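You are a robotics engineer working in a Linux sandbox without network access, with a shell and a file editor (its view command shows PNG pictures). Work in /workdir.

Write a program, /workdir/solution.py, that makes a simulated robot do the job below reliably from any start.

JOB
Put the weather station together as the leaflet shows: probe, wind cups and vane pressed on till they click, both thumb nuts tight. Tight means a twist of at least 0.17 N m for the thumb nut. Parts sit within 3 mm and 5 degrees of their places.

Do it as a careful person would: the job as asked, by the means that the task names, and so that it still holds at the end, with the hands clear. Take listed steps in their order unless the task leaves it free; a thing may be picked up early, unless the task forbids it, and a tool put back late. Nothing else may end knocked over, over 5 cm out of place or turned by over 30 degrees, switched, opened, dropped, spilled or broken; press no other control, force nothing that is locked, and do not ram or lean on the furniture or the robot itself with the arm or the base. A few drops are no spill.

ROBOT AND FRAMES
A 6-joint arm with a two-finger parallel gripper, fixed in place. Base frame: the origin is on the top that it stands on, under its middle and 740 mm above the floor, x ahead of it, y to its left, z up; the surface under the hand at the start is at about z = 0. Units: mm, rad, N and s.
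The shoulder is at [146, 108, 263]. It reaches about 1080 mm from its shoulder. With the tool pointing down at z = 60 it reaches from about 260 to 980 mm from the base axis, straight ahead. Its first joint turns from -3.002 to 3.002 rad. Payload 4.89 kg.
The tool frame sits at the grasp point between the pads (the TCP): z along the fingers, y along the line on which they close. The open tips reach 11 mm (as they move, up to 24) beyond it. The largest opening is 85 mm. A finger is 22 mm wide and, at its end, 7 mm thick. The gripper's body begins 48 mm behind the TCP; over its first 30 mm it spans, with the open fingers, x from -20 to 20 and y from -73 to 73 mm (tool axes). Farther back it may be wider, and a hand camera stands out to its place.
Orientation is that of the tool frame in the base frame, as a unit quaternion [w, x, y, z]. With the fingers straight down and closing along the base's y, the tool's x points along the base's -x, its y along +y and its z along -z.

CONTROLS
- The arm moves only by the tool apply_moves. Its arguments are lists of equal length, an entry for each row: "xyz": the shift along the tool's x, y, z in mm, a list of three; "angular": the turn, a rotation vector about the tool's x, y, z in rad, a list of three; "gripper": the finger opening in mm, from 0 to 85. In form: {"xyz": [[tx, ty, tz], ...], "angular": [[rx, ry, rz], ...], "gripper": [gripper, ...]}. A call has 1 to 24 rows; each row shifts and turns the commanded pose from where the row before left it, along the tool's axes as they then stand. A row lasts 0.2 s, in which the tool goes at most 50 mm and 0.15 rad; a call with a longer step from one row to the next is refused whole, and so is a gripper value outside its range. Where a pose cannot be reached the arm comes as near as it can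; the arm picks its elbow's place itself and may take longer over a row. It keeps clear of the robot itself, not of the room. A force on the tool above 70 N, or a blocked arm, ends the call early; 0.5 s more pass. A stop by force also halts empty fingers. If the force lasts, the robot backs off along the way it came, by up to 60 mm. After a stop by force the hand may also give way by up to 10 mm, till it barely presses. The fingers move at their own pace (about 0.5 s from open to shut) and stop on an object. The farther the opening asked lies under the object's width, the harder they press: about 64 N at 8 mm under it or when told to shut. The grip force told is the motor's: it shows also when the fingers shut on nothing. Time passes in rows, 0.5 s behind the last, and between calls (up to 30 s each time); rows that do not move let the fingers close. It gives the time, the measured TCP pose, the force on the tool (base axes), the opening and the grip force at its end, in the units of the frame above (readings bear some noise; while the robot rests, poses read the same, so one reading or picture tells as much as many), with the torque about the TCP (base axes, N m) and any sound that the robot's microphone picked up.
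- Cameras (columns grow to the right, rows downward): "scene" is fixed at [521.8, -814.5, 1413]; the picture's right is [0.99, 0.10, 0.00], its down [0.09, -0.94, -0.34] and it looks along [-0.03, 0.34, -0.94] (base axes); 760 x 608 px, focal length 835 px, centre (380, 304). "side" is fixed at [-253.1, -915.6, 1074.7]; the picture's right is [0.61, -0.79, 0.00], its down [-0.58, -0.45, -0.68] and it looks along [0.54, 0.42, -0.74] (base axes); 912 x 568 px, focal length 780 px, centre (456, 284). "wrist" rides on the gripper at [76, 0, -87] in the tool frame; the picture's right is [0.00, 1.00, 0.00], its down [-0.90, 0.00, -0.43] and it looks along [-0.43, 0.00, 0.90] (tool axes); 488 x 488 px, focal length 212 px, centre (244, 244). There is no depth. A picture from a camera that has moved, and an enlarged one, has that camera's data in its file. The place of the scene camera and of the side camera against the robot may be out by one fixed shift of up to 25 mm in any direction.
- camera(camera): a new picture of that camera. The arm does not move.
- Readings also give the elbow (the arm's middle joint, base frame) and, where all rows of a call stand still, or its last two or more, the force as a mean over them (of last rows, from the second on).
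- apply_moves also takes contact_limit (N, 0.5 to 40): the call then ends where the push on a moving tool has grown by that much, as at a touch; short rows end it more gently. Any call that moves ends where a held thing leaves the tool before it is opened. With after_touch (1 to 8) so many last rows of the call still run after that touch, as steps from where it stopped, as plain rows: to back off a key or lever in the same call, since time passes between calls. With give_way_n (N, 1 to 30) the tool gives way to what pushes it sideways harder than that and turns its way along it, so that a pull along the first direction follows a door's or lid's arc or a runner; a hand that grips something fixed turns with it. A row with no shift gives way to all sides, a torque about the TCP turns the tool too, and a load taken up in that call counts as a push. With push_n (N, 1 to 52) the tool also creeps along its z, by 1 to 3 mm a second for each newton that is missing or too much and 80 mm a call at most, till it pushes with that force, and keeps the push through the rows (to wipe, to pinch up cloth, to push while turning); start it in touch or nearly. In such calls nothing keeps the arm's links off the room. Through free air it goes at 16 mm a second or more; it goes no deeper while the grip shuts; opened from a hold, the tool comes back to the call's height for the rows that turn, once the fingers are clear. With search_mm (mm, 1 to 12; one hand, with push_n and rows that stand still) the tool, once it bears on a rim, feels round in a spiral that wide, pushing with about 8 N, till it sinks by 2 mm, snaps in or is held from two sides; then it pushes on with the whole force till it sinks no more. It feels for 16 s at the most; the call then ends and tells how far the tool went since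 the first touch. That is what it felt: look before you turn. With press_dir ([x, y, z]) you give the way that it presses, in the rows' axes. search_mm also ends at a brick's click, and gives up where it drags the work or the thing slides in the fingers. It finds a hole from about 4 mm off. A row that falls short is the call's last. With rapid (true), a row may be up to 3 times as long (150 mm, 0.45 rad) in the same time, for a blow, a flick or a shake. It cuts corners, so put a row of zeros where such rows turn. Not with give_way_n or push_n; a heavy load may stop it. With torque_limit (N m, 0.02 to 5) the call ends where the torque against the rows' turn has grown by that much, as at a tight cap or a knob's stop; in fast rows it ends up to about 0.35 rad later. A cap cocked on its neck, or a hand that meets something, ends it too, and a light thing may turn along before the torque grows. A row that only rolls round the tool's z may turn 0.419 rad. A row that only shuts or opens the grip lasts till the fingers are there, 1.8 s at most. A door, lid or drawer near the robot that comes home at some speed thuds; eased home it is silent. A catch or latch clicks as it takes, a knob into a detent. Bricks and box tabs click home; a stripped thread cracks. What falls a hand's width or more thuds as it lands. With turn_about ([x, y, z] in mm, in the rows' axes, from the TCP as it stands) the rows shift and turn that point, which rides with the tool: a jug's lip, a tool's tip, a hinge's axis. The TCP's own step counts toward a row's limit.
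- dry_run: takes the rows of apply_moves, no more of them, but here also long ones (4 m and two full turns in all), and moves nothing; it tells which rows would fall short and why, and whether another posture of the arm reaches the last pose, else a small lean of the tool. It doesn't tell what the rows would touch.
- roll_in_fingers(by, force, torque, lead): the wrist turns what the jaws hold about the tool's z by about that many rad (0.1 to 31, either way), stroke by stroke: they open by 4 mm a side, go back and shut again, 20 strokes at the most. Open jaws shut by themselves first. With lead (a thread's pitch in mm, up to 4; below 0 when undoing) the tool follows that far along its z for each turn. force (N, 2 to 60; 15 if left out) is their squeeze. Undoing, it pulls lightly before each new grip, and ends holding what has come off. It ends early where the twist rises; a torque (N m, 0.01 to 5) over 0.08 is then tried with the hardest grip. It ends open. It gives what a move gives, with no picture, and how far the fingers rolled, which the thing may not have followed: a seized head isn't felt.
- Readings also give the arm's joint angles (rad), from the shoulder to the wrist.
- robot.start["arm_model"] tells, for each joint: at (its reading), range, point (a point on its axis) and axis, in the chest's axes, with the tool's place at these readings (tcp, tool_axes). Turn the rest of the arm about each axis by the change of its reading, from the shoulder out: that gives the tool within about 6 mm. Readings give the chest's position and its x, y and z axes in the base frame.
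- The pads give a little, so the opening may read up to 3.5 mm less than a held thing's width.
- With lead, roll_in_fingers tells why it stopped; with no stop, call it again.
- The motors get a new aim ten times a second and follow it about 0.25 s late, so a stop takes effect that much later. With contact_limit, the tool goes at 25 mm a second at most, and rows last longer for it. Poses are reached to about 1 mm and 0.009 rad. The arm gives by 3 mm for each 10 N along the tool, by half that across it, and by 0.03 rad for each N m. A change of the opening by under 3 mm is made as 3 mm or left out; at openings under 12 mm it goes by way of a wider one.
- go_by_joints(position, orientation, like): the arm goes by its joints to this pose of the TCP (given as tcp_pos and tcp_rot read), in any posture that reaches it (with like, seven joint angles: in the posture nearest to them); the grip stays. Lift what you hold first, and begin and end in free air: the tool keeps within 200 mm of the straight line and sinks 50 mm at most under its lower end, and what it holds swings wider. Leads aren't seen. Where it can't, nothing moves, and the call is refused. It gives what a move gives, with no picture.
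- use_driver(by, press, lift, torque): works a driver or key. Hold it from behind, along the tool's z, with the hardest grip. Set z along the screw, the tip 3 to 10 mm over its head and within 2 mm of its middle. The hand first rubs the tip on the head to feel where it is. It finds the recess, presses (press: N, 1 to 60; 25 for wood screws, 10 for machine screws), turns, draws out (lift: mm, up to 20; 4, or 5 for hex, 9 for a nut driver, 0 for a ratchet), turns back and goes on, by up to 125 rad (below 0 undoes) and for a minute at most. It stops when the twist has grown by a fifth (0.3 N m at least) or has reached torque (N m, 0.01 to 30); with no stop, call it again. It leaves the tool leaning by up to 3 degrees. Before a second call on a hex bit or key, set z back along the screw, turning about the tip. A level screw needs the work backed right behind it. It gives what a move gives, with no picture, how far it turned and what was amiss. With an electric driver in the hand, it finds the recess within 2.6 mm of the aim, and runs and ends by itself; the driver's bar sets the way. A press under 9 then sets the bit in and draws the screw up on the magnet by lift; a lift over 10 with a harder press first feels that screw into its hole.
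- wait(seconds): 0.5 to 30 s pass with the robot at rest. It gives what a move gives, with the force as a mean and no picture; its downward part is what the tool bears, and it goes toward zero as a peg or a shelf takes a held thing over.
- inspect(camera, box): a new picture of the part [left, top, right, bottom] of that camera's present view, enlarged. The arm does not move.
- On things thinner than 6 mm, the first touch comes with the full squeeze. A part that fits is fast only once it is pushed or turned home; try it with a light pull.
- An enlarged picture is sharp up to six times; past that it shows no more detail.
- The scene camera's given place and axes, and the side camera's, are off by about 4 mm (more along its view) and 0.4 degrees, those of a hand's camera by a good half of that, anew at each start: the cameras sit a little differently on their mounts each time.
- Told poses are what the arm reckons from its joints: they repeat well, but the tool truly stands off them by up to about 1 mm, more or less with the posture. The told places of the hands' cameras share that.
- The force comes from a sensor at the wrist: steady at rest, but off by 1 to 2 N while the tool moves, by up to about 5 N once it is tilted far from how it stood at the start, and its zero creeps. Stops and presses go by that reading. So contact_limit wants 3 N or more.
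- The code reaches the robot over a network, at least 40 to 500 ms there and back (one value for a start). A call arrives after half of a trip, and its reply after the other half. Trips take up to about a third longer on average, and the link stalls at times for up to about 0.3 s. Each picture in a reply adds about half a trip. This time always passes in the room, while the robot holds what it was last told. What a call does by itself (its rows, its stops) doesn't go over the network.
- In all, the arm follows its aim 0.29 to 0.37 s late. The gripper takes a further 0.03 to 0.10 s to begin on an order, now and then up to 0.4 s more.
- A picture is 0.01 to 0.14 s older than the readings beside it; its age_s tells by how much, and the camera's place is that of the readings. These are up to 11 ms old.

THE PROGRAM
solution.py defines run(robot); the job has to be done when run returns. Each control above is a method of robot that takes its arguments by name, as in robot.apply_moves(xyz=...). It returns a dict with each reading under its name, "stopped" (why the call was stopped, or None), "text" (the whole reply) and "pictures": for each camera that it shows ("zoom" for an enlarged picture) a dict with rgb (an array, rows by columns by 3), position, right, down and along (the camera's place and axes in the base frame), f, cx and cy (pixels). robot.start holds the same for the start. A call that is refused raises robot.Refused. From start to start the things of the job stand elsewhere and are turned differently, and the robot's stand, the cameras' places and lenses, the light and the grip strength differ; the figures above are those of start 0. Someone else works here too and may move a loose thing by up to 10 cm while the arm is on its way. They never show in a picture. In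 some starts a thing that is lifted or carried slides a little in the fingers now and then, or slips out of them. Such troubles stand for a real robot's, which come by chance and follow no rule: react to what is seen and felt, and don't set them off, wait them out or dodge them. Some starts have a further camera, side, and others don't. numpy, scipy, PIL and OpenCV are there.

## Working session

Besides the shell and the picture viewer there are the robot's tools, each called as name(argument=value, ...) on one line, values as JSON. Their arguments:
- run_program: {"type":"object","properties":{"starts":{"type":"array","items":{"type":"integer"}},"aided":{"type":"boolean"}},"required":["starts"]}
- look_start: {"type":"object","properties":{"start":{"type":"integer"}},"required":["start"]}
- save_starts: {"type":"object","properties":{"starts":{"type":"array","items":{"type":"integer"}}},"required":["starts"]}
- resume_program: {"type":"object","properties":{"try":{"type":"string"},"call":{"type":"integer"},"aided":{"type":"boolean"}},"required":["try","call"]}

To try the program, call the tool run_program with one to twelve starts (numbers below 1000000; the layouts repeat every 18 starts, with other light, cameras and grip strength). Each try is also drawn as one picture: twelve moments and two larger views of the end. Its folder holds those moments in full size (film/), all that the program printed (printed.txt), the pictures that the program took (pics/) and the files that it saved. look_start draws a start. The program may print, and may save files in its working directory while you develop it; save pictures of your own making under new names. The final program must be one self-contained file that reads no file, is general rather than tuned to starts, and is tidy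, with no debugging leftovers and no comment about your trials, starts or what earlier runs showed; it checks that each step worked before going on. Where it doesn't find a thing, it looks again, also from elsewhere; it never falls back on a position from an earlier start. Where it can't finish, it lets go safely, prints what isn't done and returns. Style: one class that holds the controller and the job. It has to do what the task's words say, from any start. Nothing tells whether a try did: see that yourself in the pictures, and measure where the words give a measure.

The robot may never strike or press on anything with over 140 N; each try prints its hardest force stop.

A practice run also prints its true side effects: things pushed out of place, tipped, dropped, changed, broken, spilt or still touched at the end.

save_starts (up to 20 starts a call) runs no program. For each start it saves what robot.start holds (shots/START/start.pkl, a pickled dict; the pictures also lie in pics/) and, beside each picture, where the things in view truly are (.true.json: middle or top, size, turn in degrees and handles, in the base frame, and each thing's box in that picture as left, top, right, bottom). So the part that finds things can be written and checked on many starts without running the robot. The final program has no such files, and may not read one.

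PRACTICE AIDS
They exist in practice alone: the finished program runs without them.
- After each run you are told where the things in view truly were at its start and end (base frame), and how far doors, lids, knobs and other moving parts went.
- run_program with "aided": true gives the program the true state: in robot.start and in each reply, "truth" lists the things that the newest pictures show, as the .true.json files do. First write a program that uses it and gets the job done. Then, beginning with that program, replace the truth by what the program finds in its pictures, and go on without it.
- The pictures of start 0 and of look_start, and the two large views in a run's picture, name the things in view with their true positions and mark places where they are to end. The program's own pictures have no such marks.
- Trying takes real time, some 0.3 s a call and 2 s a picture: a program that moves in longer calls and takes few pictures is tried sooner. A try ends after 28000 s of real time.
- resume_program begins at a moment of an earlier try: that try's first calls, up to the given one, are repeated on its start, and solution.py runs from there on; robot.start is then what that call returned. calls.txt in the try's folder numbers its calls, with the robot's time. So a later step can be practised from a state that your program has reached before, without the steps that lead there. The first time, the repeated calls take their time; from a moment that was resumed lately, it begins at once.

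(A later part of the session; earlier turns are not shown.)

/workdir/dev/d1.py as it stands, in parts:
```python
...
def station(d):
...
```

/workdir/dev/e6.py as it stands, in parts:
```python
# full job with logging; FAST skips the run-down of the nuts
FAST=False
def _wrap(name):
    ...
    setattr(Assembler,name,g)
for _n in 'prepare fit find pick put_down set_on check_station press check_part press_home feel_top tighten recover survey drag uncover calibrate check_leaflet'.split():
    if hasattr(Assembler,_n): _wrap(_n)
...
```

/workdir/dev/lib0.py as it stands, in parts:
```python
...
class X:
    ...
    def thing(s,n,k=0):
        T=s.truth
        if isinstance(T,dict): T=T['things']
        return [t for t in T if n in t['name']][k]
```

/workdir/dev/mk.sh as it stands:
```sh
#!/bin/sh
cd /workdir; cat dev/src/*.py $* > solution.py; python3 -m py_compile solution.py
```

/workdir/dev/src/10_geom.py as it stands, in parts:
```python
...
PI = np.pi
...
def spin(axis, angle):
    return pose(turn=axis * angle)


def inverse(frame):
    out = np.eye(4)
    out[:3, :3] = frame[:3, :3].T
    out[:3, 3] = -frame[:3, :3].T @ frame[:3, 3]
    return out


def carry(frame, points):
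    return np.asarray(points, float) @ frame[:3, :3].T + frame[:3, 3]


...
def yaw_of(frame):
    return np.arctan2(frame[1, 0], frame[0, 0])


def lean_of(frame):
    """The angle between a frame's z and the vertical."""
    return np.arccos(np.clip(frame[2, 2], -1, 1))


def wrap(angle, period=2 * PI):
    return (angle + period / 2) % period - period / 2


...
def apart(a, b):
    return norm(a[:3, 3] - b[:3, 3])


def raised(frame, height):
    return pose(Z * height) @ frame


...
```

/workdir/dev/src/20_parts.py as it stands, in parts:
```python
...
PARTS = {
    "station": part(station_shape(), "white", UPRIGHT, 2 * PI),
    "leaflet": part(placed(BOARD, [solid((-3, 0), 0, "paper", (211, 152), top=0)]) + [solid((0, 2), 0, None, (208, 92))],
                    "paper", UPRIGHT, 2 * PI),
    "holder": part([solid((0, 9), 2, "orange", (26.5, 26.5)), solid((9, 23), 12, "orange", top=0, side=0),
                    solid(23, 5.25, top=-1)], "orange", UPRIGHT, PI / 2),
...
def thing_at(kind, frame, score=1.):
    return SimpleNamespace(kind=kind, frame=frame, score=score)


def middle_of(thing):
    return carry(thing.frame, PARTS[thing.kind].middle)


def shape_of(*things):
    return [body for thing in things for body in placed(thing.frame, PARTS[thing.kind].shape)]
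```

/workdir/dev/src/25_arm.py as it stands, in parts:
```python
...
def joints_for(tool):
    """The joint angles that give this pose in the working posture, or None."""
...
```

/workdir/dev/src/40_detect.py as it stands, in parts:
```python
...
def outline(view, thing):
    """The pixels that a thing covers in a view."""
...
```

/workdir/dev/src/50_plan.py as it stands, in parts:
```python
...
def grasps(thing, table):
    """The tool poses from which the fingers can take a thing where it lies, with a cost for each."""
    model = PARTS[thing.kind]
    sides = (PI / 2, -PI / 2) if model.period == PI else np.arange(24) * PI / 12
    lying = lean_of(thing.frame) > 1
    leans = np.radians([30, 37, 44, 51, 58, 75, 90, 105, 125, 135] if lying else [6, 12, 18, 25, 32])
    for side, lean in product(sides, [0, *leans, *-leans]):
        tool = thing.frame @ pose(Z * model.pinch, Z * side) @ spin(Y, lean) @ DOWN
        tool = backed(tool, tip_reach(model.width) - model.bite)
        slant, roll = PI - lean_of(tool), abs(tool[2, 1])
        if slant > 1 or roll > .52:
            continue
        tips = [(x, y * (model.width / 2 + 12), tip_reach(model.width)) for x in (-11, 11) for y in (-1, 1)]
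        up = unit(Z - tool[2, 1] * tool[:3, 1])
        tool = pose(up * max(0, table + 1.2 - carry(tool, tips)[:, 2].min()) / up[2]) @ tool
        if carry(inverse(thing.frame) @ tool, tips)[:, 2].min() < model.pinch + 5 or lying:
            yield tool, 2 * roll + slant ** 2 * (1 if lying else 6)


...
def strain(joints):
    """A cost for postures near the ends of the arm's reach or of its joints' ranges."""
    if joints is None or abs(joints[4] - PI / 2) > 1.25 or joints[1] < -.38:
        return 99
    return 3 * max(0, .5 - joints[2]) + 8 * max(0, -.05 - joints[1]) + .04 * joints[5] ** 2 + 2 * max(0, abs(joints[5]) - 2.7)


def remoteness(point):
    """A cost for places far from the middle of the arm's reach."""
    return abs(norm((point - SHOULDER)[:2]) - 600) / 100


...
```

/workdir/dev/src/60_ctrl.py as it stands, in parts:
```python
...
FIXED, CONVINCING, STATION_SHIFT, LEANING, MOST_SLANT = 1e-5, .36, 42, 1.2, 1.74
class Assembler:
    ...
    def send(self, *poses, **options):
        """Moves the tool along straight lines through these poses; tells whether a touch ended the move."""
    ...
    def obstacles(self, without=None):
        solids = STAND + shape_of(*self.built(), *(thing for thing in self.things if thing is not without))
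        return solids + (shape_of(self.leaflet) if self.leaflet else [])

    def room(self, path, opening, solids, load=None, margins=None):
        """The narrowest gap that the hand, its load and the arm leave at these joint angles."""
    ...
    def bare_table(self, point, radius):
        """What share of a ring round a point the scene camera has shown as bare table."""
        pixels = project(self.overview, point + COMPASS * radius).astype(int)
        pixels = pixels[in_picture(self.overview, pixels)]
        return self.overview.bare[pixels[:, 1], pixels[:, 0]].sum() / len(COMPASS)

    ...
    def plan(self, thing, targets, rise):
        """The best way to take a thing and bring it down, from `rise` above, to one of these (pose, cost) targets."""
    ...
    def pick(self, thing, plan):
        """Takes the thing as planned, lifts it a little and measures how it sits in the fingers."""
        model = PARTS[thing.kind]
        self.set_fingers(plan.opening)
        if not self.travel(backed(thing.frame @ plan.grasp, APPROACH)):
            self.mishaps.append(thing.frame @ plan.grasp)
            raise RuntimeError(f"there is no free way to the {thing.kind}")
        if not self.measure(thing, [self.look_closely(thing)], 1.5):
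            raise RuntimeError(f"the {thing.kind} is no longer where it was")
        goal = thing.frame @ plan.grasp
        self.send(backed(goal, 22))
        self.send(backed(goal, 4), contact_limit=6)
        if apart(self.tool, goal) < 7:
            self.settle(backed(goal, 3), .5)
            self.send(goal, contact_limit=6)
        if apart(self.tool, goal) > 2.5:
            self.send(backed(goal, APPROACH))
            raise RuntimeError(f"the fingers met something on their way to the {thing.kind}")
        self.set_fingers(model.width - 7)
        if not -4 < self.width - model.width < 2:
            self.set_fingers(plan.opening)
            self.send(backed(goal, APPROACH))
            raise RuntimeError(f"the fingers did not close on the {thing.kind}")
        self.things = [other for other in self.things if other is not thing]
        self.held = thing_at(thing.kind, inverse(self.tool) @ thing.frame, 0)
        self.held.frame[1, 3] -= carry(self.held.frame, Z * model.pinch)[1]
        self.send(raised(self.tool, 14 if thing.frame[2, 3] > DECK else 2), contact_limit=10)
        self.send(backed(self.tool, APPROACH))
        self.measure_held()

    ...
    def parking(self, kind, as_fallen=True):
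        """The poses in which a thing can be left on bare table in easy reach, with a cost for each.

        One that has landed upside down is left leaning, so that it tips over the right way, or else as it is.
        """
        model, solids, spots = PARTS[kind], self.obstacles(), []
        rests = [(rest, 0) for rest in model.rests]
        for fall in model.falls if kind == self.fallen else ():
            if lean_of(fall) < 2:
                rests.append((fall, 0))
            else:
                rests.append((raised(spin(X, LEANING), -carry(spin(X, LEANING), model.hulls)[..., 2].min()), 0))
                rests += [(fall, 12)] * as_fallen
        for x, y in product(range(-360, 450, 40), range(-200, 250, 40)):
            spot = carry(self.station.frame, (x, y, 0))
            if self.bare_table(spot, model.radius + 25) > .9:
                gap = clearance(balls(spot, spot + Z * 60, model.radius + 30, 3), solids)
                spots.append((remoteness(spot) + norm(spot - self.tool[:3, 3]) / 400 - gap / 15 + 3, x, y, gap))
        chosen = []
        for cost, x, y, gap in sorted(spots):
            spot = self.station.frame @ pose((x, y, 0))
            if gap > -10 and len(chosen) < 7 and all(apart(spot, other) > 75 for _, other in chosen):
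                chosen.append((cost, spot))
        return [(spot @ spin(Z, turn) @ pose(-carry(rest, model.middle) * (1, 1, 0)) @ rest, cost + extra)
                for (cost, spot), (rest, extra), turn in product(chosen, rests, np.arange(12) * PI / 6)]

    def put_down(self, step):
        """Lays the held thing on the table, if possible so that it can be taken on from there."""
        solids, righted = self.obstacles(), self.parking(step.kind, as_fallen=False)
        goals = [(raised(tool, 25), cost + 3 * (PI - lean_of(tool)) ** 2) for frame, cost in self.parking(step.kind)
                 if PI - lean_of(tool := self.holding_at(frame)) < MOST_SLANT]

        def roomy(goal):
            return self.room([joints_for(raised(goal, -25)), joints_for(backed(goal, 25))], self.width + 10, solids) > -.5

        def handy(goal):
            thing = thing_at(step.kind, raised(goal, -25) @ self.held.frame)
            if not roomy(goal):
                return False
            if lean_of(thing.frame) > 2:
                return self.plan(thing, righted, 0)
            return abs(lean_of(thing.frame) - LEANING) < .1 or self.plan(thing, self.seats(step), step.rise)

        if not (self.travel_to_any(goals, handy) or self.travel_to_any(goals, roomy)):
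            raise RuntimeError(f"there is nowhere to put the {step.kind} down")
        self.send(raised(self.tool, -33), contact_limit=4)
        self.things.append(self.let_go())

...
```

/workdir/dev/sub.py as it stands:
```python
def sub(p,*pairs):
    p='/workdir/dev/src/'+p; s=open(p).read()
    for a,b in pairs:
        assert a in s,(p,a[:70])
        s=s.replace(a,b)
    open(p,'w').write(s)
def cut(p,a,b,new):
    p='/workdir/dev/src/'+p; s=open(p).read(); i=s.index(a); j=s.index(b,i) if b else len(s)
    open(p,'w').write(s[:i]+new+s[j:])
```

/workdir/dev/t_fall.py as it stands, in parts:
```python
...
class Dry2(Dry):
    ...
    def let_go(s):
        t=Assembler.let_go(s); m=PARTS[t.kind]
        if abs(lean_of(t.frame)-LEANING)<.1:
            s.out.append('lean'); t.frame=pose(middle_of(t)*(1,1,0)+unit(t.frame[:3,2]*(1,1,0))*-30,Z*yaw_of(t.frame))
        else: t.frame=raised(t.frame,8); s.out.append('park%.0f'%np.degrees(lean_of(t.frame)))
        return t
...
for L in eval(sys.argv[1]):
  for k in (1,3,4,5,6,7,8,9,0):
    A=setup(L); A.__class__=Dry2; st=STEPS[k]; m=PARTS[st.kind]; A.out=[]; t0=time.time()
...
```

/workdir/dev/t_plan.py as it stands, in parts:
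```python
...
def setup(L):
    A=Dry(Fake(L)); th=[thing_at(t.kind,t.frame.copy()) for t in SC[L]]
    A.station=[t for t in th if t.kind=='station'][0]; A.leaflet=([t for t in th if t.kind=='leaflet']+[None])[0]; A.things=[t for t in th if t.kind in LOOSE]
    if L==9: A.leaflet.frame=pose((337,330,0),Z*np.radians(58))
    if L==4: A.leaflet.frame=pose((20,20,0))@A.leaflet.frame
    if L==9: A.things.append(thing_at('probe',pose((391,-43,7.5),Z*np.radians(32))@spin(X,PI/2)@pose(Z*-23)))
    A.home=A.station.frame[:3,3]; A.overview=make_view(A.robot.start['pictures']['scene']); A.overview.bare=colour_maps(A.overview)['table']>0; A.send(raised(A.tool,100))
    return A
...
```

```bash
cd /workdir && cat > dev/d8.py <<'EOF'
exec(open('/workdir/dev/t_plan.py').read().split("if __name__")[0])
np.set_printoptions(suppress=True,precision=2)
for L in (0,6,5):
    A=setup(L); A.fallen='plate'
    A.things=[t for t in A.things if t.kind!='probe']; pl=[t for t in A.things if t.kind=='plate']; t=min(pl,key=lambda t:remoteness(middle_of(t))); A.things=[o for o in A.things if o is not t]
    P=A.parking('plate'); S=inverse(A.station.frame)
    print(L,'spots',sorted({tuple(carry(S@f,PARTS['plate'].middle)[:2].round().tolist()) for f,c in P}))
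    R=A.parking('plate',False); sol=A.obstacles()
    for f,c in P:
        if lean_of(f)>2 and abs(wrap(yaw_of(S@f),PI/2))<.1 and yaw_of(S@f)>-.1 and yaw_of(S@f)<3:
            th=thing_at('plate',f); g=[]
            for tool,_ in grasps(th,0):
                if PI-lean_of(tool)>.8:
                    j=joints_for(tool); g.append((round(np.degrees(PI-lean_of(tool))),None if j is None else (round(strain(j),1),round(A.room([j],64,sol+shape_of(th)),1))))
            print('  ',carry(S@f,PARTS['plate'].middle)[:2].round(),round(np.degrees(yaw_of(S@f))),bool(A.plan(th,R,0)),[(a,b and tuple(map(float,b))) for a,b in g])
EOF
python3 dev/d8.py
```

```text
0 spots [(-200.0, 200.0), (280.0, 80.0), (440.0, -120.0), (440.0, 240.0)]
   [280.  80.] 0 False [(55, (0.3, -15.5)), (55, (0.1, -51.9)), (55, (0.1, -51.9)), (55, (0.0, -14.2))]
   [280.  80.] 90 False [(55, None), (55, (0.4, -30.6)), (55, (0.0, -30.6)), (55, None)]
   [ 440. -120.] 0 False [(55, None), (55, (0.2, -2.9)), (55, (0.0, -15.5)), (55, None)]
   [ 440. -120.] 90 False [(55, None), (55, (0.3, -8.4)), (55, (0.0, -22.5)), (55, None)]
   [440. 240.] 0 False [(55, (0.2, -18.7)), (55, (0.1, -61.8)), (55, (0.1, -61.8)), (55, (0.0, -13.1))]
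   [440. 240.] 90 False [(55, None), (55, None), (55, (0.0, -54.7)), (55, None)]
   [-200.  200.] 0 True [(55, None), (55, None), (55, None), (55, (0.0, 4.8))]
   [-200.  200.] 90 False [(55, (0.7, -23.7)), (55, None), (55, None), (55, (0.0, -10.4))]
6 spots [(-320.0, 240.0), (-240.0, 240.0), (-40.0, 160.0), (200.0, 160.0), (280.0, 80.0)]
   [-240.  240.] 0 True [(55, (0.1, -22.5)), (55, (0.0, -8.4)), (55, (0.2, -15.5)), (55, (0.1, 4.8))]
   [-240.  240.] 90 False [(55, (0.0, -58.2)), (55, None), (55, None), (55, None)]
   [-40. 160.] 0 False [(55, (0.2, -25.5)), (55, (0.0, -49.0)), (55, (0.2, -49.0)), (55, (0.1, -11.4))]
   [-40. 160.] 90 False [(55, (0.0, -56.1)), (55, (0.0, 4.8)), (55, None), (55, None)]
   [-320.  240.] 0 True [(55, (0.1, -15.5)), (55, (0.1, -16.7)), (55, (0.3, -16.7)), (55, (0.1, 4.8))]
   [-320.  240.] 90 False [(55, (0.0, -61.2)), (55, None), (55, None), (55, None)]
   [200. 160.] 0 False [(55, (0.2, -32.6)), (55, (0.0, -97.8)), (55, (0.3, -97.8)), (55, (0.0, -32.6))]
   [200. 160.] 90 False [(55, None), (55, (0.0, -39.3)), (55, None), (55, None)]
   [280.  80.] 0 False [(55, (0.2, -15.5)), (55, (0.0, -93.2)), (55, (0.3, -93.2)), (55, (0.0, -17.9))]
   [280.  80.] 90 False [(55, None), (55, (0.0, -5.6)), (55, None), (55, None)]
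5 spots [(-360.0, 160.0), (-360.0, 240.0), (-80.0, 160.0), (0.0, 160.0), (440.0, -120.0)]
   [-360.  240.] 0 True [(55, (0.1, -15.5)), (55, (0.0, -0.7)), (55, (0.2, -15.5)), (55, (0.1, 4.8))]
   [-360.  240.] 90 False [(55, (0.0, -56.8)), (55, None), (55, None), (55, None)]
   [-80. 160.] 0 False [(55, (0.2, -25.5)), (55, (0.0, -55.1)), (55, (0.2, -55.1)), (55, (0.0, -15.6))]
   [-80. 160.] 90 False [(55, (0.0, -57.8)), (55, (0.0, 4.8)), (55, None), (55, None)]
   [-360.  160.] 0 False [(55, (0.1, -29.5)), (55, (0.0, -54.4)), (55, (0.2, -54.4)), (55, (0.1, 1.4))]
   [-360.  160.] 90 False [(55, (0.0, -56.0)), (55, None), (55, None), (55, None)]
   [  0. 160.] 0 False [(55, (0.2, -41.0)), (55, (0.0, -56.5)), (55, (0.2, -56.5)), (55, (0.0, -41.0))]
   [  0. 160.] 90 False [(55, None), (55, (0.0, 4.8)), (55, None), (55, None)]
   [ 440. -120.] 0 True [(55, (1.0, -15.5)), (55, None), (55, None), (55, (0.0, 4.8))]
   [ 440. -120.] 90 True [(55, (0.1, -15.5)), (55, (0.0, -0.5)), (55, (0.3, -29.7)), (55, (0.1, 4.8))]
```

```bash
cd /workdir && python3 - <<'EOF'
exec(open('/workdir/dev/sub.py').read())
sub('60_ctrl.py',
('''                rests.append((raised(spin(X, LEANING), -carry(spin(X, LEANING), model.hulls)[..., 2].min()), 0))
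                rests += [(fall, 12)] * as_fallen
''','''                lowest = carry(spin(X, LEANING), model.hulls)[..., 2].min()
                rests += [(raised(spin(X, LEANING), drop - lowest), drop / 10) for drop in (0, 25)] + [(fall, 18)] * as_fallen
'''),
('''product(range(-360, 450, 40), range(-200, 250, 40))''','''product(range(-480, 570, 40), range(-240, 250, 40))'''),
('''len(chosen) < 7 and all(apart(spot, other) > 75''','''len(chosen) < 9 and all(apart(spot, other) > 75'''),
('''self.send(raised(self.tool, -33), contact_limit=4)''','''self.send(raised(self.tool, -29), contact_limit=4)'''),
('''        self.things = [other for other in self.things if other is not thing]
        self.held = thing_at(thing.kind, inverse''','''        self.things = [other for other in self.things if other is not thing]
        self.overview.bare |= cv2.dilate(outline(self.overview, thing).astype(np.uint8), np.ones((9, 9))) > 0
        self.held = thing_at(thing.kind, inverse'''))
s=open('/workdir/dev/t_fall.py').read()
s=s.replace("A.things=[o for o in A.things if o is not t]\n        if s is not st","A.things=[o for o in A.things if o is not t]; A.overview.bare |= cv2.dilate(outline(A.overview, t).astype(np.uint8), np.ones((19, 19))) > 0\n        if s is not st")
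s=s.replace("else: t.frame=raised(t.frame,8)","else: t.frame=raised(t.frame,4)").replace("for k in (1,3,4,5,6,7,8,9,0):","for k in eval(sys.argv[3]):")
open('/workdir/dev/t_fall.py','w').write(s)
EOF
(timeout 500 python3 dev/t_fall.py "range(0,9)" 1 "(1,2,3,4)" > /tmp/f1.txt 2>&1 &  timeout 500 python3 dev/t_fall.py "range(9,18)" 2 "(1,2,3,4)" > /tmp/f2.txt 2>&1; wait); cat /tmp/f1.txt /tmp/f2.txt | grep -v "OK lean [0-9]*s$"; cat /tmp/f1.txt /tmp/f2.txt | wc -l
```

```text
0 plate 180 [ -2. -96.] FAIL park180 park180 park180 park180 park180 park180 park180 4s
0 plate 180 [-139.  146.] FAIL drag drag drag drag drag drag drag 2s
1 plate 180 [-315.   20.] OK park180 lean 2s
1 plate 180 [-144.  -98.] OK park180 lean 2s
1 lid 180 [-424. -239.] OK park180 lean 2s
2 plate 180 [264.  51.] OK park180 lean 1s
2 plate 180 [287.  25.] OK drag lean 1s
3 plate 180 [ -66. -211.] OK park180 lean 1s
4 plate 180 [-214.   13.] OK park180 lean 1s
4 lid 180 [-442.  -23.] OK park180 lean 1s
5 plate 180 [-171. -115.] OK drag lean 1s
5 plate 180 [-171. -197.] OK drag drag lean 1s
   unreachable [ 143. -822.   51.]
5 lid 180 [-361.   71.] OK drag park180 lean 1s
6 plate 180 [-60. 107.] FAIL drag park180 park180 park180 park180 park180 park180 5s
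6 plate 180 [-418.  -95.] OK drag drag drag drag park180 lean 2s
6 lid 180 [-146.    3.] FAIL the fingers cannot get at the fingers cannot get at the fingers cannot get at the fingers cannot get at the fingers cannot get at the fingers cannot get at the fingers cannot get at 7s
7 plate 180 [-19. 144.] FAIL drag drag drag drag drag drag drag 2s
7 lid 180 [-300. -126.] OK park180 lean 1s
8 plate 180 [-150. -119.] OK park180 lean 1s
8 plate 180 [-167.  -25.] OK park180 lean 1s
9 plate 180 [-116.  -85.] OK park180 lean 1s
9 plate 180 [-164.   84.] OK drag drag lean 1s
10 plate 180 [ 34. 142.] OK drag park180 lean 1s
10 plate 180 [  -8. -108.] OK park180 lean 2s
10 lid 180 [-525.  -74.] OK park180 lean 1s
11 plate 180 [-45. 136.] OK park180 lean 1s
11 lid 180 [-435.   52.] OK drag lean 1s
12 plate 180 [-119. -100.] OK park180 lean 1s
12 plate 180 [-304.   84.] OK park180 lean 1s
12 lid 180 [-330. -124.] OK park180 lean 1s
13 plate 180 [-342.   40.] OK park180 lean 1s
14 plate 180 [-15. 116.] OK park180 lean 1s
14 lid 180 [-173.  -31.] OK park180 lean 1s
   unreachable [ 228. -694.   68.]
15 plate 180 [-177.  -80.] OK drag lean 1s
15 plate 180 [-131.  106.] OK park180 lean 1s
15 lid 180 [-186.   -9.] FAIL drag drag drag drag drag drag drag 2s
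16 plate 180 [-271.   -9.] OK park180 lean 2s
74
```

```bash
cd /workdir && python3 - <<'EOF'
exec(open('/workdir/dev/sub.py').read())
sub('50_plan.py',
('''    leans = np.radians([30, 37, 44, 51, 58, 75, 90, 105, 125, 135] if lying else [6, 12, 18, 25, 32])
    for side, lean in product(sides, [0, *leans, *-leans]):
''','''    degrees = [0, 6, 12, 18, 25, 32]
    if lying:
        degrees = [30, 37, 44, 51, 58, 75, 90, 105, 125, 135] if lean_of(thing.frame) < 2 else [125, 132, 139, 146, 156, 168, 180]
    for side, lean in product(sides, np.unique(wrap(np.radians([*degrees, *np.negative(degrees)])).round(4))):
'''))
EOF
(timeout 500 python3 dev/t_fall.py "range(0,9)" 1 "(1,2,3,4)" > /tmp/f1.txt 2>&1 &  timeout 500 python3 dev/t_fall.py "range(9,18)" 2 "(1,2,3,4)" > /tmp/f2.txt 2>&1; wait); cat /tmp/f1.txt /tmp/f2.txt | grep -v "OK \(park180 \)\?lean [0-9]*s$"; cat /tmp/f1.txt /tmp/f2.txt | grep -c "OK lean"
```

```text
0 plate 180 [ -2. -96.] FAIL park180 lean NOLOOK the fingers cannot get at NOLOOK the fingers cannot get at NOLOOK the fingers cannot get at NOLOOK the fingers cannot get at NOLOOK the fingers cannot get at 9s
   unreachable [ 171. -614.   57.]
6 plate 180 [-60. 107.] OK park180 lean park0 6s
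   unreachable [654. 369.  64.]
11 lid 180 [-435.   52.] OK drag lean 1s
15 plate 180 [-162.  -75.] OK lean park0 2s
46
```

```bash
cd /workdir && python3 - <<'EOF'
exec(open('/workdir/dev/sub.py').read())
sub('60_ctrl.py',('''            if self.bare_table(spot, model.radius + 25) > .9:''','''            if remoteness(spot) < 2.5 and self.bare_table(spot, model.radius + 25) > .9:'''))
EOF
(timeout 560 python3 dev/t_fall.py "range(0,9)" 1 "(5,6,7,8,9,0)" > /tmp/f1.txt 2>&1 &  timeout 560 python3 dev/t_fall.py "range(9,18)" 2 "(5,6,7,8,9,0)" > /tmp/f2.txt 2>&1; wait); cat /tmp/f1.txt /tmp/f2.txt | grep -v "OK [0-9]*s$" | cut -c1-200; cat /tmp/f1.txt /tmp/f2.txt | grep -c "OK"
```

```text
0 nut 90 [ 97. -90.] OK park90 3s
0 nut 90 [-27.  69.] OK lean 3s
1 nut 180 [ -67. -217.] OK park90 3s
1 nut 90 [  24. -131.] OK lean 23s
1 probe 90 [-161.  -37.] OK park90 3s
2 nut 180 [81. 78.] OK park90 3s
4 nut 180 [ 58. -93.] OK park90 4s
5 nut 90 [ 98. -85.] OK lean 23s
6 nut 90 [ 24. -75.] OK lean 3s
6 nut 180 [ 175. -101.] OK lean 56s
7 nut 90 [-57. -70.] OK drag park90 7s
7 nut 90 [-51. -68.] OK park90 2s
8 nut 180 [ 180. -120.] OK lean 50s
8 nut 90 [-61.  75.] OK park90 5s
8 probe 90 [ -21. -118.] OK park90 2s
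9 nut 90 [-57.  91.] OK park90 3s
9 nut 180 [-230.  -57.] OK park180 lean 217s
9 probe 90 [-157.   -1.] OK NOLOOK uncover 2s
10 nut 180 [   3. -113.] OK park90 5s
10 nut 180 [300.  83.] OK park90 3s
10 probe 90 [-156.  -27.] OK park90 3s
   unreachable [712.  62.  51.]
11 nut 180 [162. -98.] OK lean 47s
11 nut 90 [16. 96.] OK lean 43s
11 probe 90 [ 42. -68.] OK park90 3s
12 nut 180 [ 79. 143.] OK lean 50s
12 nut 180 [ 27. 153.] OK park90 3s
78
```

```bash
cd /workdir && sed -i 's/^FAST=False/FAST=True/; s/calibrate check_leaflet/calibrate check_leaflet clear_shoulder slide put_leaflet_back/' dev/e6.py && dev/mk.sh dev/hooks.py dev/e6.py
cat dev/sm.py
```

```text
# summary of logs: python3 dev/sm.py RUN
import sys,glob,re
for d in sorted(glob.glob(f'/workdir/runs/{int(sys.argv[1]):03d}_start*')):
    if len(sys.argv)>2 and d.split('start')[-1] not in sys.argv[2:]: continue
    print('==',d.split('/')[-1]); line=''
    for l in open(d+'/log.txt'):
        w=l.split()
        if not w: continue
        if w[0]=='>fit': print(line); line=w[-2][:6]+w[-1]+':'
        elif w[0][:3]=='fit' and len(w)>2: line+=' '+{'refit':'h','measure':''}.get(w[1],w[1][:3])+w[2].lstrip('0').replace('1.00','1')
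        elif w[0] in('>put_down','>uncover','>drag','>recover','>survey','>press_home','>tighten','>calibrate'): line+=' '+w[0][1:].upper()
        elif w[0]=='>set_on': line+=' |'
        elif w[0][0]=='!' and w[0] not in('!fit',):
            m='['+re.sub(r'RuntimeError\(.','',' '.join(w[1:]))[:70]+']'
            if not line.endswith(m): line+=' '+m
        elif w[0] in('height','top','seen','station','real') or (w[0]=='leaflet' and ' '.join(w)[:30] not in globals().setdefault('S',set())):
            if w[0]=='leaflet': S.add(' '.join(w)[:30])
            line+=' '+re.sub(r'\[ ','[',' '.join(w)).split('[(')[0].replace(' fast True','').replace('height','H').replace('real ','t')
        elif w[0]=='width': line+=f' L{w[-1][:-2]}'
        elif 'heard' in l: line+=' '+re.search(r"'heard': '([^']*)",l).group(1).upper()
        elif w[0].startswith('Traceback') or 'Error' in w[0]: line+=' CRASH '+l.strip()[:100]
    print(line)
```

run_program(starts=[117,112,118,110])

```text
start 117: the program ran to its end; ended at 491 s after 225 calls; force stops 0; side effects: none; picture: runs/031_start117/film.png
truly, at the start (base frame, mm): weather station base middle [511.0, 78.0, 66.0], turned 44.0 degrees; louver plate middle [196.0, -58.0, 8.0], turned 39.0 degrees; louver plate middle [483.0, -115.0, 8.0], turned -15.0 degrees; louver plate middle [178.0, -402.0, 8.0], turned 76.0 degrees; solar lid middle [220.0, -268.0, 9.0], turned 56.0 degrees; rain funnel middle [520.0, 279.0, 30.0], turned -23.0 degrees; temperature probe middle [391.0, -43.0, 8.0], turned -148.0 degrees; thumb nut middle [283.0, -222.0, 7.0], turned -144.0 degrees; thumb nut middle [367.0, 120.0, 7.0], turned -51.0 degrees; wind cup wheel middle [887.0, 329.0, 25.0], turned 22.0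 degrees; wind vane middle [756.0, 412.0, 14.0], turned 12.0 degrees; weather station leaflet middle [276.0, 298.0, 133.0], turned 56.0 degrees
truly, at the end (base frame, mm): weather station base middle [538.0, 103.0, 66.0], turned 44.0 degrees; louver plate middle [196.0, -58.0, 8.0], turned 39.0 degrees; louver plate middle [483.0, -115.0, 8.0], turned -15.0 degrees; louver plate middle [178.0, -402.0, 8.0], turned 76.0 degrees; solar lid middle [220.0, -268.0, 9.0], turned 56.0 degrees; rain funnel middle [520.0, 279.0, 30.0], turned -23.0 degrees; temperature probe middle [409.0, -32.0, 8.0], turned 29.0 degrees; thumb nut middle [283.0, -222.0, 7.0], turned -144.0 degrees; thumb nut middle [367.0, 120.0, 7.0], turned -51.0 degrees; wind cup wheel middle [887.0, 329.0, 25.0], turned 22.0 degrees; wind vane middle [756.0, 412.0, 14.0], turned 12.0 degrees; weather station leaflet middle [274.0, 299.0, 133.0], turned 56.0 degrees
probe: no loose probe is to be seen
probe: the fingers did not close on the probe
probe: the fingers did not close on the probe
probe: the fingers cannot get at the probe
probe: the fingers cannot get at the probe
probe: the fingers cannot get at the probe
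probe: the fingers did not close on the probe
probe: the fingers cannot get at the probe
Stopped: the probe could not be fitted. Not done: probe, louver plate 1, louver plate 2, louver plate 3, solar lid, thumb nut 1, thumb nut 2, rain funnel, wind cups, wind vane.

start 112: the program ran to its end; ended at 893 s after 429 calls; force stops 0; side effects: none; picture: runs/031_start112/film.png
truly, at the start (base frame, mm): weather station base middle [482.0, 88.0, 66.0], turned 46.0 degrees; louver plate middle [243.0, -151.0, 8.0], turned 62.0 degrees; louver plate middle [460.0, -122.0, 8.0], turned 172.0 degrees; louver plate middle [343.0, -274.0, 8.0], turned 45.0 degrees; solar lid middle [194.0, -318.0, 9.0], turned 58.0 degrees; rain funnel middle [660.0, 256.0, 30.0], turned 121.0 degrees; temperature probe middle [375.0, -234.0, 8.0], turned 33.0 degrees; thumb nut middle [798.0, 140.0, 7.0], turned -83.0 degrees; thumb nut middle [661.0, 122.0, 7.0], turned -137.0 degrees; wind cup wheel middle [856.0, 282.0, 25.0], turned 61.0 degrees; wind vane middle [677.0, 448.0, 14.0], turned 71.0 degrees; weather station leaflet middle [281.0, 309.0, 133.0], turned 45.0 degrees
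truly, at the end (base frame, mm): weather station base middle [482.0, 88.0, 66.0], turned 46.0 degrees; louver plate middle [452.0, 57.0, 96.0], turned 46.0 degrees; louver plate middle [452.0, 57.0, 80.0], turned -134.0 degrees; louver plate middle [452.0, 57.0, 64.0], turned 46.0 degrees; solar lid middle [453.0, 58.0, 113.0], turned 46.0 degrees; rain funnel middle [511.0, 119.0, 94.0], turned 166.0 degrees; temperature probe middle [453.0, 57.0, 80.0], turned 46.0 degrees; thumb nut middle [429.0, 80.0, 133.0], turned -65.0 degrees; thumb nut middle [476.0, 35.0, 133.0], turned -179.0 degrees; wind cup wheel middle [386.0, -12.0, 120.0], turned 46.0 degrees; wind vane middle [587.0, 198.0, 120.0], turned 46.0 degrees; weather station leaflet middle [277.0, 309.0, 133.0], turned 45.0 degrees
louver plate 1: the plate is no longer where it was
louver plate 3: stopped in row 15: the held thing left the tool; the commanded pose is now the measured one
The weather station is assembled.

start 118: the program ran to its end; ended at 282 s after 130 calls; force stops 0; side effects: none; picture: runs/031_start118/film.png
truly, at the start (base frame, mm): weather station base middle [597.0, 160.0, 66.0], turned 45.0 degrees; louver plate middle [463.0, 218.0, 8.0], turned 67.0 degrees; louver plate middle [461.0, -112.0, 8.0], turned 35.0 degrees; louver plate middle [387.0, -275.0, 8.0], turned 123.0 degrees; solar lid middle [298.0, -205.0, 9.0], turned -123.0 degrees; rain funnel middle [659.0, 500.0, 30.0], turned -55.0 degrees; temperature probe middle [231.0, -211.0, 7.0], turned -171.0 degrees; thumb nut middle [673.0, -12.0, 7.0], turned 174.0 degrees; thumb nut middle [761.0, 411.0, 7.0], turned 23.0 degrees; wind cup wheel middle [790.0, 162.0, 25.0],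 turned 146.0 degrees; wind vane middle [879.0, 546.0, 14.0], turned -58.0 degrees; probe holder middle [361.0, -7.0, 12.0], turned 45.0 degrees
truly, at the end (base frame, mm): weather station base middle [597.0, 160.0, 66.0], turned 45.0 degrees; louver plate middle [463.0, 218.0, 8.0], turned 67.0 degrees; louver plate middle [461.0, -112.0, 8.0], turned 35.0 degrees; louver plate middle [387.0, -275.0, 8.0], turned 123.0 degrees; solar lid middle [298.0, -205.0, 9.0], turned -123.0 degrees; rain funnel middle [659.0, 500.0, 30.0], turned -55.0 degrees; temperature probe middle [536.0, 343.0, 7.0], turned 105.0 degrees; thumb nut middle [673.0, -12.0, 7.0], turned 174.0 degrees; thumb nut middle [761.0, 411.0, 7.0], turned 23.0 degrees; wind cup wheel middle [790.0, 162.0, 25.0], turned 146.0 degrees; wind vane middle [879.0, 546.0, 14.0], turned -58.0 degrees; weather station leaflet middle [280.0, 358.0, 133.0], turned 55.0 degrees; probe holder middle [361.0, -7.0, 12.0], turned 45.0 degrees
probe: the fingers did not close on the probe
probe: the fingers did not close on the probe
probe: the fingers did not close on the probe
probe: the fingers did not close on the probe
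Stopped: the probe could not be fitted. Not done: probe, louver plate 1, louver plate 2, louver plate 3, solar lid, thumb nut 1, thumb nut 2, rain funnel, wind cups, wind vane.

start 110: the program ran to its end; ended at 675 s after 435 calls; force stops 1, the hardest at 70 N; side effects: none; picture: runs/031_start110/film.png
truly, at the start (base frame, mm): weather station base middle [600.0, 122.0, 66.0], turned -136.0 degrees; louver plate middle [233.0, -118.0, 8.0], turned -47.0 degrees; louver plate middle [465.0, -98.0, 8.0], turned -110.0 degrees; louver plate middle [436.0, -232.0, 8.0], turned 8.0 degrees; solar lid middle [213.0, -297.0, 9.0], turned 15.0 degrees; rain funnel middle [571.0, 272.0, 30.0], turned -2.0 degrees; temperature probe middle [560.0, -70.0, 8.0], turned -99.0 degrees; thumb nut middle [438.0, 89.0, 7.0], turned -120.0 degrees; thumb nut middle [688.0, 37.0, 7.0], turned 0.0 degrees; wind cup wheel middle [871.0, 290.0, 25.0], turned -53.0 degrees; wind vane middle [796.0, 480.0, 14.0], turned 171.0 degrees; probe holder middle [361.0, -7.0, 12.0], turned 45.0 degrees; weather station leaflet middle [380.0, 412.0, 133.0], turned 58.0 degrees
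truly, at the end (base frame, mm): weather station base middle [600.0, 122.0, 66.0], turned -136.0 degrees; louver plate middle [631.0, 151.0, 96.0], turned 44.0 degrees; louver plate middle [631.0, 151.0, 80.0], turned -136.0 degrees; louver plate middle [630.0, 152.0, 64.0], turned 44.0 degrees; solar lid middle [630.0, 152.0, 113.0], turned 44.0 degrees; rain funnel middle [569.0, 93.0, 94.0], turned -78.0 degrees; temperature probe middle [631.0, 151.0, 80.0], turned -125.0 degrees; thumb nut middle [653.0, 128.0, 133.0], turned -167.0 degrees; thumb nut middle [608.0, 174.0, 133.0], turned -16.0 degrees; wind cup wheel middle [723.0, 224.0, 120.0], turned -16.0 degrees; wind vane middle [490.0, 16.0, 120.0], turned -136.0 degrees; probe holder middle [361.0, -7.0, 12.0], turned 45.0 degrees
probe: stopped in row 2: the force on the tool passed its limit at 70 N (the readings are from after the stop); the commanded pose is now the measured one
The weather station is assembled.
```

```bash
cd /workdir; python3 dev/sm.py 031 | sed -E 's/( h\.[0-9]+){18}/ MULTI/g' | cut -c1-900; grep -n -B8 -A3 "70 N\|passed" runs/031_start110/log.txt | cut -c1-250 | head -50
```

```text
== 031_start110
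 fin.91 SURVEY fin.93 .64 CALIBRATE cal.74 reg.75 fin.90 station [631.3 151.4 0. ] -136.2  t53
probe#25: .87 leaflet [383.3 411.7] 57.9 .93 .97 h.97 L53 | .79 h.98 h.40 .86 h.98 h.25 H [-0.2 0.2 5.3] .83 seen [0.1 0.2 62. ] -90.0 fast False PRESS_HOME SNAP [stopped in row 2: the force on the tool passed its limit at 70 N (the ] RECOVER .62 .82 seen [0.3 -0.2 62. ] -90.1 fast False PRESS_HOME top 0.26 top 0.48 .78 seen [-1. 0.3 57. ] -92.0 t129
1#120: .99 .98 h.87 L0 | .89 h.83 h.24 H [0. 0.1 0.8] .96 seen [-0.2 -0.3 56. ] -179.8 t42
2#150: .93 .98 h.89 L0 | .72 h.88 h.80 H [0.4 -0.2 -0.1] .99 seen [-0.3 0.1 72. ] 179.7 t36
3#175: .92 DRAG 1 .94 DRAG .93 .93 DRAG .86 .91 1 h.91 L32 | .78 h.87 h.09 H [-0. 0.5 0.4] .97 seen [0.1 0.4 88. ] -0.0 t95
lid#239: .97 .98 h1 L12 | .78 h.88 h.88 H [0.1 1. -0.1] .95 seen [-0.3 -0.7 104. ] -179.8 t50
1#274: .73 .98 h.99 L0 | .78 h.94 h.27 H [0.1 0.3 -0.5] .93 seen [-0.3 -31.8 125.7] 120.0 t30
2#298: .72 .96 h1 L0 | .76 h1 h.30 H [0.4 0.2 -0.6] .87 seen [0. 31.9 125.7] 90.0 t32
funnel#326: .96 .96 h.94 L0 | .94 h.91 h.39 H [-0.2 0.5 -0.1] .98 seen [84.9 -0.2 64. ] 60.0 t33
cups#352: .85 .82 h.83 L0 | .74 h.85 h.69 H [0. -0.1 1.2] .88 seen [-110.4 0.1 96.6] -119.9 fast False PRESS_HOME SNAP top 0.27 .88 seen [-110.5 -0.4 95. ] -120.0 t113
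vane#404: .64 .73 h.75 L32 | .62 h.78 h.57 H [0.1 -0.1 2.3] SNAP .72 seen [194.8 0.1 95. ] 0.3 t51
== 031_start112
 fin.88 .97 leaflet [278.6 306. ] 45.0 .97 leaflet [308.9 339.5] 45.0 SURVEY .73 CALIBRATE cal.79 reg.74 station [452.4 56.9 0.5] 46.39  t85
probe#36: .97 .87 h.99 L53 | .75 h.91 h.33 H [0.4 -0.1 5.2] SNAP .80 seen [-0.2 0. 57. ] -89.6 t77
1#78: 1 .05 [the plate is no longer where it was') tcp [ 460. -121. 67.] F [-1.2 -0] RECOVER .72 1 .94 h.87 L0 | .91 h.87 h.33 H [-0.4 -0.1 -0.2] 1 seen [-0.5 0.2 56. ] -0.1 t77
2#123: 1 .92 h.86 L6 | .79 h.79 h.23 H [0.6 0. 0.1] .98 seen [-0.3 0.3 72. ] 179.9 t46
3#150: 1 .97 h.92 L12 | [stopped in row 15: the held thing left the tool; the commanded pose is] RECOVER .74 .89 .36 .89 .87 h.91 L6 | .72 h.72 h.75 H [0.1 -0. -0.4] .99 seen [0. 0.2 88. ] -0.3 t77
lid#199: 1 .94 h.93 L6 | .95 h.84 h.81 H [0.4 0.3 0.2] 1 seen [0.6 0.3 104. ] -0.1 t59
1#230: .79 .98 h1 L1 | .85 h.96 h.23 .82 h.97 h.44 H [0.5 0.1 0.2] .89 seen [-0. -31.9 125.7] -90.0 t65
2#268: .89 .94 h.98 L6 | .64 h.99 h.31 H [-0.2 -0.1 0. ] .95 seen [-0.1 32. 125.7] -30.0 t51
funnel#300: 1 1 h.95 L0 | .83 h.98 h.96 H [0.4 -0.6 0.4] .98 seen [84.9 -0.4 64. ] -0.0 t52
cups#330: .79 .84 h.88 L12 | .78 h.79 h.21 H [-0. 0. 1.7] .85 seen [-110.2 0.1 96.6] -0.2 fast False PRESS_HOME SNAP top -0.34 .84 seen [-110.1 -0.1 95. ] -0.2 t124
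vane#379: .82 .91 h.86 L47 | .80 h.77 h.54 H [0. 0.1 1.2] SNAP .82 seen [195.4 0.2 95. ] -0.0 t103 .87 leaflet [311.8 340.5] 44.7 .82 leaflet [277.3 307.6] 44.6
== 031_start117
 fin.76 .76 leaflet [277. 297.5] 56.0 .88 leaflet [315.1 359.6] 56.1 SURVEY .53 CALIBRATE cal.68 reg.66 station [480.3 48.7 0.7] 44.14  t77
probe#38: SURVEY .34 [no loose probe is to be seen') tcp [763. 543. 190.] F [0.4 0.1 0.3]] RECOVER .62 .91 DRAG UNCOVER CALIBRATE cal.64 .86 .94 [the fingers did not close on the probe') tcp [384. -93. 60.] F [-0.3 3] RECOVER .65 .82 .94 [the fingers did not close on the probe') tcp [396. -87. 59.] F [-0.3 3] RECOVER .61 .85 DRAG UNCOVER [the fingers cannot get at the probe') tcp [441. -36. 188.] F [-0.4 0.8] RECOVER .65 .83 DRAG UNCOVER [the fingers cannot get at the probe') tcp [439. -14. 189.] F [-0.1 0.8] RECOVER .56 .80 DRAG UNCOVER [the fingers cannot get at the probe') tcp [441. -53. 187.] F [-0.2 0.9] RECOVER .61 .87 .86 [the fingers did not close on the probe') tcp [394. -82. 64.] F [-0.2 3] RECOVER .56 .79 DRAG UNCOVER [the fingers cannot get at the probe') tcp [426. -70. 188.] F [-0.2 0.6] .92 leaflet [316.7 357. ] 55.8 .77 leaflet [274.7 297.3] 56.0
== 031_start118
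 fin.84 leaflet [266.4 350.3] 55.0 SURVEY .68 CALIBRATE cal.74 reg.73 fin.97 station [566.1 130. 0.5] 44.93  t61
probe#25: .86 leaflet [281.9 356.5] 55.2 .89 .93 h1 L21 PUT_DOWN .91 .87 [the fingers did not close on the probe') tcp [512. 287. 64.] F [0.1 1.] RECOVER .62 .85 .94 [the fingers did not close on the probe') tcp [506. 289. 61.] F [0.5 1.] RECOVER .72 .94 .84 [the fingers did not close on the probe') tcp [503. 300. 60.] F [0.2 1.] RECOVER .67 .88 .95 [the fingers did not close on the probe') tcp [503. 302. 60.] F [0.7 1.]
37->press  #63
38->check_part #72
39-  fit19 measure 0.83 [ 0.06 -0.26  0.  ] [-0.  0. -0.] 
40-  seen [ 0.1  0.2 62. ] -90.0 fast False
41->press_home probe #74
42->feel_top probe  #74
43-  #78 t145.6 apply_moves {'contact_limit': 3} z[631.6, 151.1, 131.4] F[0.6, -0.3, 1.3] T[0.05, 0.02, 0.01] w0.0 stop=stopped in row 1: TOUCH {}
44->press  #78
45:  #84 t152.6 apply_moves {} z[632.4, 150.9, 127.3] F[-0.2, 0.5, 0.9] T[-0.01, 0.07, 0.0] w0.0 stop=stopped in row 2: the force on the tool passed its limit at 70 N (the readings are from after the stop) {'heard': 'snap', 'stops so far': '1, the ha
46:!press RuntimeError('stopped in row 2: the force on the tool passed its limit at 70 N (the readings are from after the stop); the commanded pose is now the measured one') tcp [632. 151. 127.] F [-0.2  0.5  0.9]
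47:!feel_top RuntimeError('stopped in row 2: the force on the tool passed its limit at 70 N (the readings are from after the stop); the commanded pose is now the measured one') tcp [632. 151. 127.] F [-0.2  0.5  0.9]
48:!press_home RuntimeError('stopped in row 2: the force on the tool passed its limit at 70 N (the readings are from after the stop); the commanded pose is now the measured one') tcp [632. 151. 127.] F [-0.2  0.5  0.9]
49->recover probe #84
50-  fit20 measure 0.62 [-0.13  0.25  0.  ] [ 0.     0.    -0.001] 
51->check_part #90
52-  fit21 measure 0.82 [-0.33 -0.05 -0.  ] [-0.    -0.    -0.002] 
53-  seen [ 0.3 -0.2 62. ] -90.1 fast False
54->press_home probe #92
55->feel_top probe  #92
56:  #100 t177.2 apply_moves {'contact_limit': 3} z[631.6, 151.0, 127.4] F[0.8, -0.2, 1.0] T[0.01, 0.06, 0.0] w0.0 stop=stopped in row 1: TOUCH {'stops so far': '1, the hardest at 70 N'}
57->press  #100
58-  top 0.26
59->feel_top probe #113
60:  #116 t196.2 apply_moves {'contact_limit': 3} z[631.5, 151.3, 127.5] F[0.0, -0.2, 1.6] T[0.02, 0.01, 0.01] w0.0 stop=stopped in row 1: TOUCH {'stops so far': '1, the hardest at 70 N'}
61->press  #116
62-  top 0.48
63->check_part #118
--
73-  fit24 measure 0.98 [ 0.02 -0.27  0.  ] [-0. -0.  0.] 
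74-  fit25 refit 0.87 [ 0.15  0.5  -0.32] [0.    0.001 0.   ] 
75-  width 54.0 lean 0.0
76->set_on louver plate 1  #139
77->check_station louver plate 1  #139
78-  fit26 measure 0.89 [-0.08  0.22 -0.  ] [0. 0. 0.] 
79-  fit27 refit 0.83 [-0.72  0.1   2.94] [-0.     0.007  0.001] 
80-  fit28 refit 0.24 [0. 0. 0.] [ 0. -0.  0.] 
81:  #146 t241.2 apply_moves {'contact_limit': 7} z[630.3, 152.0, 81.6] F[0.5, -0.3, 1.0] T[0.09, 0.04, 0.0] w54.0 stop=stopped in row 2: TOUCH {'stops so far': '1, the hardest at 70 N'}
82-  height [0.  0.1 0.8]
83->check_part #148
84-  fit29 measure 0.96 [-0.07  0.37  0.  ] [-0.     0.     0.004] 
--
93-  fit31 measure 0.98 [-0.14 -0.24  0.  ] [ 0. -0.  0.] 
94-  fit32 refit 0.89 [ 0.4   0.52 -0.3 ] [0.    0.001 0.002] 
95-  width 54.0 lean 0.0
96->set_on louver plate 2  #165
97->check_station louver plate 2  #165
98-  fit33 measure 0.72 [ 0.02 -0.26  0.  ] [0. 0. 0.] 
99-  fit34 refit 0.88 [ 0.29  0.08 -0.13] [ 0. -0. -0.] 
100-  fit35 refit 0.80 [0. 0. 0.] [ 0.  0. -0.] 
101:  #171 t281.8 apply_moves {'contact_limit': 7} z[631.6, 150.9, 92.9] F[-0.1, -0.8, 0.8] T[0.15, -0.04, 0.01] w54.0 stop=stopped in row 2: TOUCH {'stops so far': '1, the hardest at 70 N'}
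```

```bash
cd /workdir && sed -n 14,60p runs/031_start118/log.txt | cut -c1-250; ls runs/031_start118/film runs/031_start118/pics | tr '\n' ' '
```

```text
STATE s0 call 25
>fit probe #25
>check_leaflet #25
  fit8 measure 0.86 [ 3.76 -0.08  0.  ] [ 0.     0.    -0.002] 
  leaflet [281.9 356.5] 55.2
>find probe #27
  fit9 measure 0.89 [ 0.23  0.5  -0.  ] [0.    0.    0.048] 
  at [ 230. -210.    8.] r 271.0
>pick probe  #31
  fit10 measure 0.93 [-0.18  0.09 -0.  ] [ 0.     0.    -0.006] 
  fit11 refit 1.00 [ 0.23 -0.23  0.33] [-0.    -0.002  0.001] 
  width 14.0 lean 21.0
>put_down probe #42
  #45 t107.9 apply_moves {'contact_limit': 4} z[544.2, 322.4, 32.4] F[-0.6, 0.7, 0.7] T[-0.11, -0.06, 0.04] w14.0 stop=stopped in row 1: TOUCH {}
>find probe #47
  fit12 measure 0.91 [-1.69 -1.04 -0.  ] [-0.     0.    -0.034] 
  at [539. 328.   8.] r 581.0
>pick probe  #51
  fit13 measure 0.87 [-0.59 -0.3  -0.  ] [ 0.    -0.     0.004] 
!pick RuntimeError('the fingers did not close on the probe') tcp [512. 287.  64.] F [0.1 1.2 1.2]
>recover probe #61
  fit14 measure 0.62 [0.42 1.   0.  ] [-0.  0. -0.] 
>find probe #67
  fit15 measure 0.85 [-0.88 -1.21 -0.  ] [-0.     0.    -0.032] 
  at [539. 328.   8.] r 581.0
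>pick probe  #71
  fit16 measure 0.94 [-0.1  -0.45  0.  ] [ 0. -0. -0.] 
!pick RuntimeError('the fingers did not close on the probe') tcp [506. 289.  61.] F [0.5 1.2 1.8]
>recover probe #82
  fit17 measure 0.72 [0.41 0.15 0.  ] [-0.     0.     0.001] 
>find probe #88
  fit18 measure 0.94 [-0.21 -0.6  -0.  ] [-0.     0.    -0.003] 
  at [536. 339.   8.] r 584.0
>pick probe  #92
  fit19 measure 0.84 [-0.13 -0.11  0.  ] [ 0.    -0.     0.007] 
!pick RuntimeError('the fingers did not close on the probe') tcp [503. 300.  60.] F [0.2 1.2 1.8]
>recover probe #105
  fit20 measure 0.67 [ 0.41 -0.5   0.  ] [ 0.    -0.    -0.002] 
>find probe #111
  fit21 measure 0.88 [-1.41 -0.59 -0.  ] [-0.     0.    -0.033] 
  at [536. 342.   8.] r 586.0
>pick probe  #115
  fit22 measure 0.95 [-0.25 -0.7  -0.  ] [-0.  0.  0.] 
!pick RuntimeError('the fingers did not close on the probe') tcp [503. 302.  60.] F [0.7 1.3 1.8]
!fit RuntimeError('the probe could not be fitted') tcp [503. 302.  60.] F [0.7 1.3 1.8]
runs/031_start118/film: 00_0s.png 01_15s.png 02_29s.png 03_50s.png 04_76s.png 05_94s.png 06_125s.png 07_150s.png 08_179s.png 09_211s.png 10_250s.png 11_282s.png  runs/031_start118/pics: 000_scene.json 000_scene.png 000_side.json 000_side.png 000_wrist.json 000_wrist.png 002_scene.json 002_scene.png 003_scene.json 003_scene.png 006_scene.json 006_scene.png 009_wrist.json 009_wrist.png 012_zoom.json 012_zoom.png 014_zoom.json 014_zoom.png 017_zoom.json 017_zoom.png 019_zoom.json 019_zoom.png 022_zoom.json 022_zoom.png 024_zoom.json 024_zoom.png 027_zoom.json 027_zoom.png 029_zoom.json 029_zoom.png 032_zoom.json 032_zoom.png 035_wrist.json 035_wrist.png 039_wrist.json 039_wrist.png 040_zoom.json 040_zoom.png 044_zoom.json 044_zoom.png 054_zoom.json 054_zoom.png 065_wrist.json 065_wrist.png 066_zoom.json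 066_zoom.png 070_zoom.json 070_zoom.png 086_wrist.json 086_wrist.png 089_wrist.json 089_wrist.png 090_zoom.json 090_zoom.png 096_zoom.json 096_zoom.png 111_wrist.json 111_wrist.png 115_wrist.json 115_wrist.png 116_zoom.json 116_zoom.png 121_zoom.json 121_zoom.png 138_wrist.json 138_wrist.png 141_wrist.json 141_wrist.png 142_zoom.json 142_zoom.png 147_zoom.json 147_zoom.png 
```

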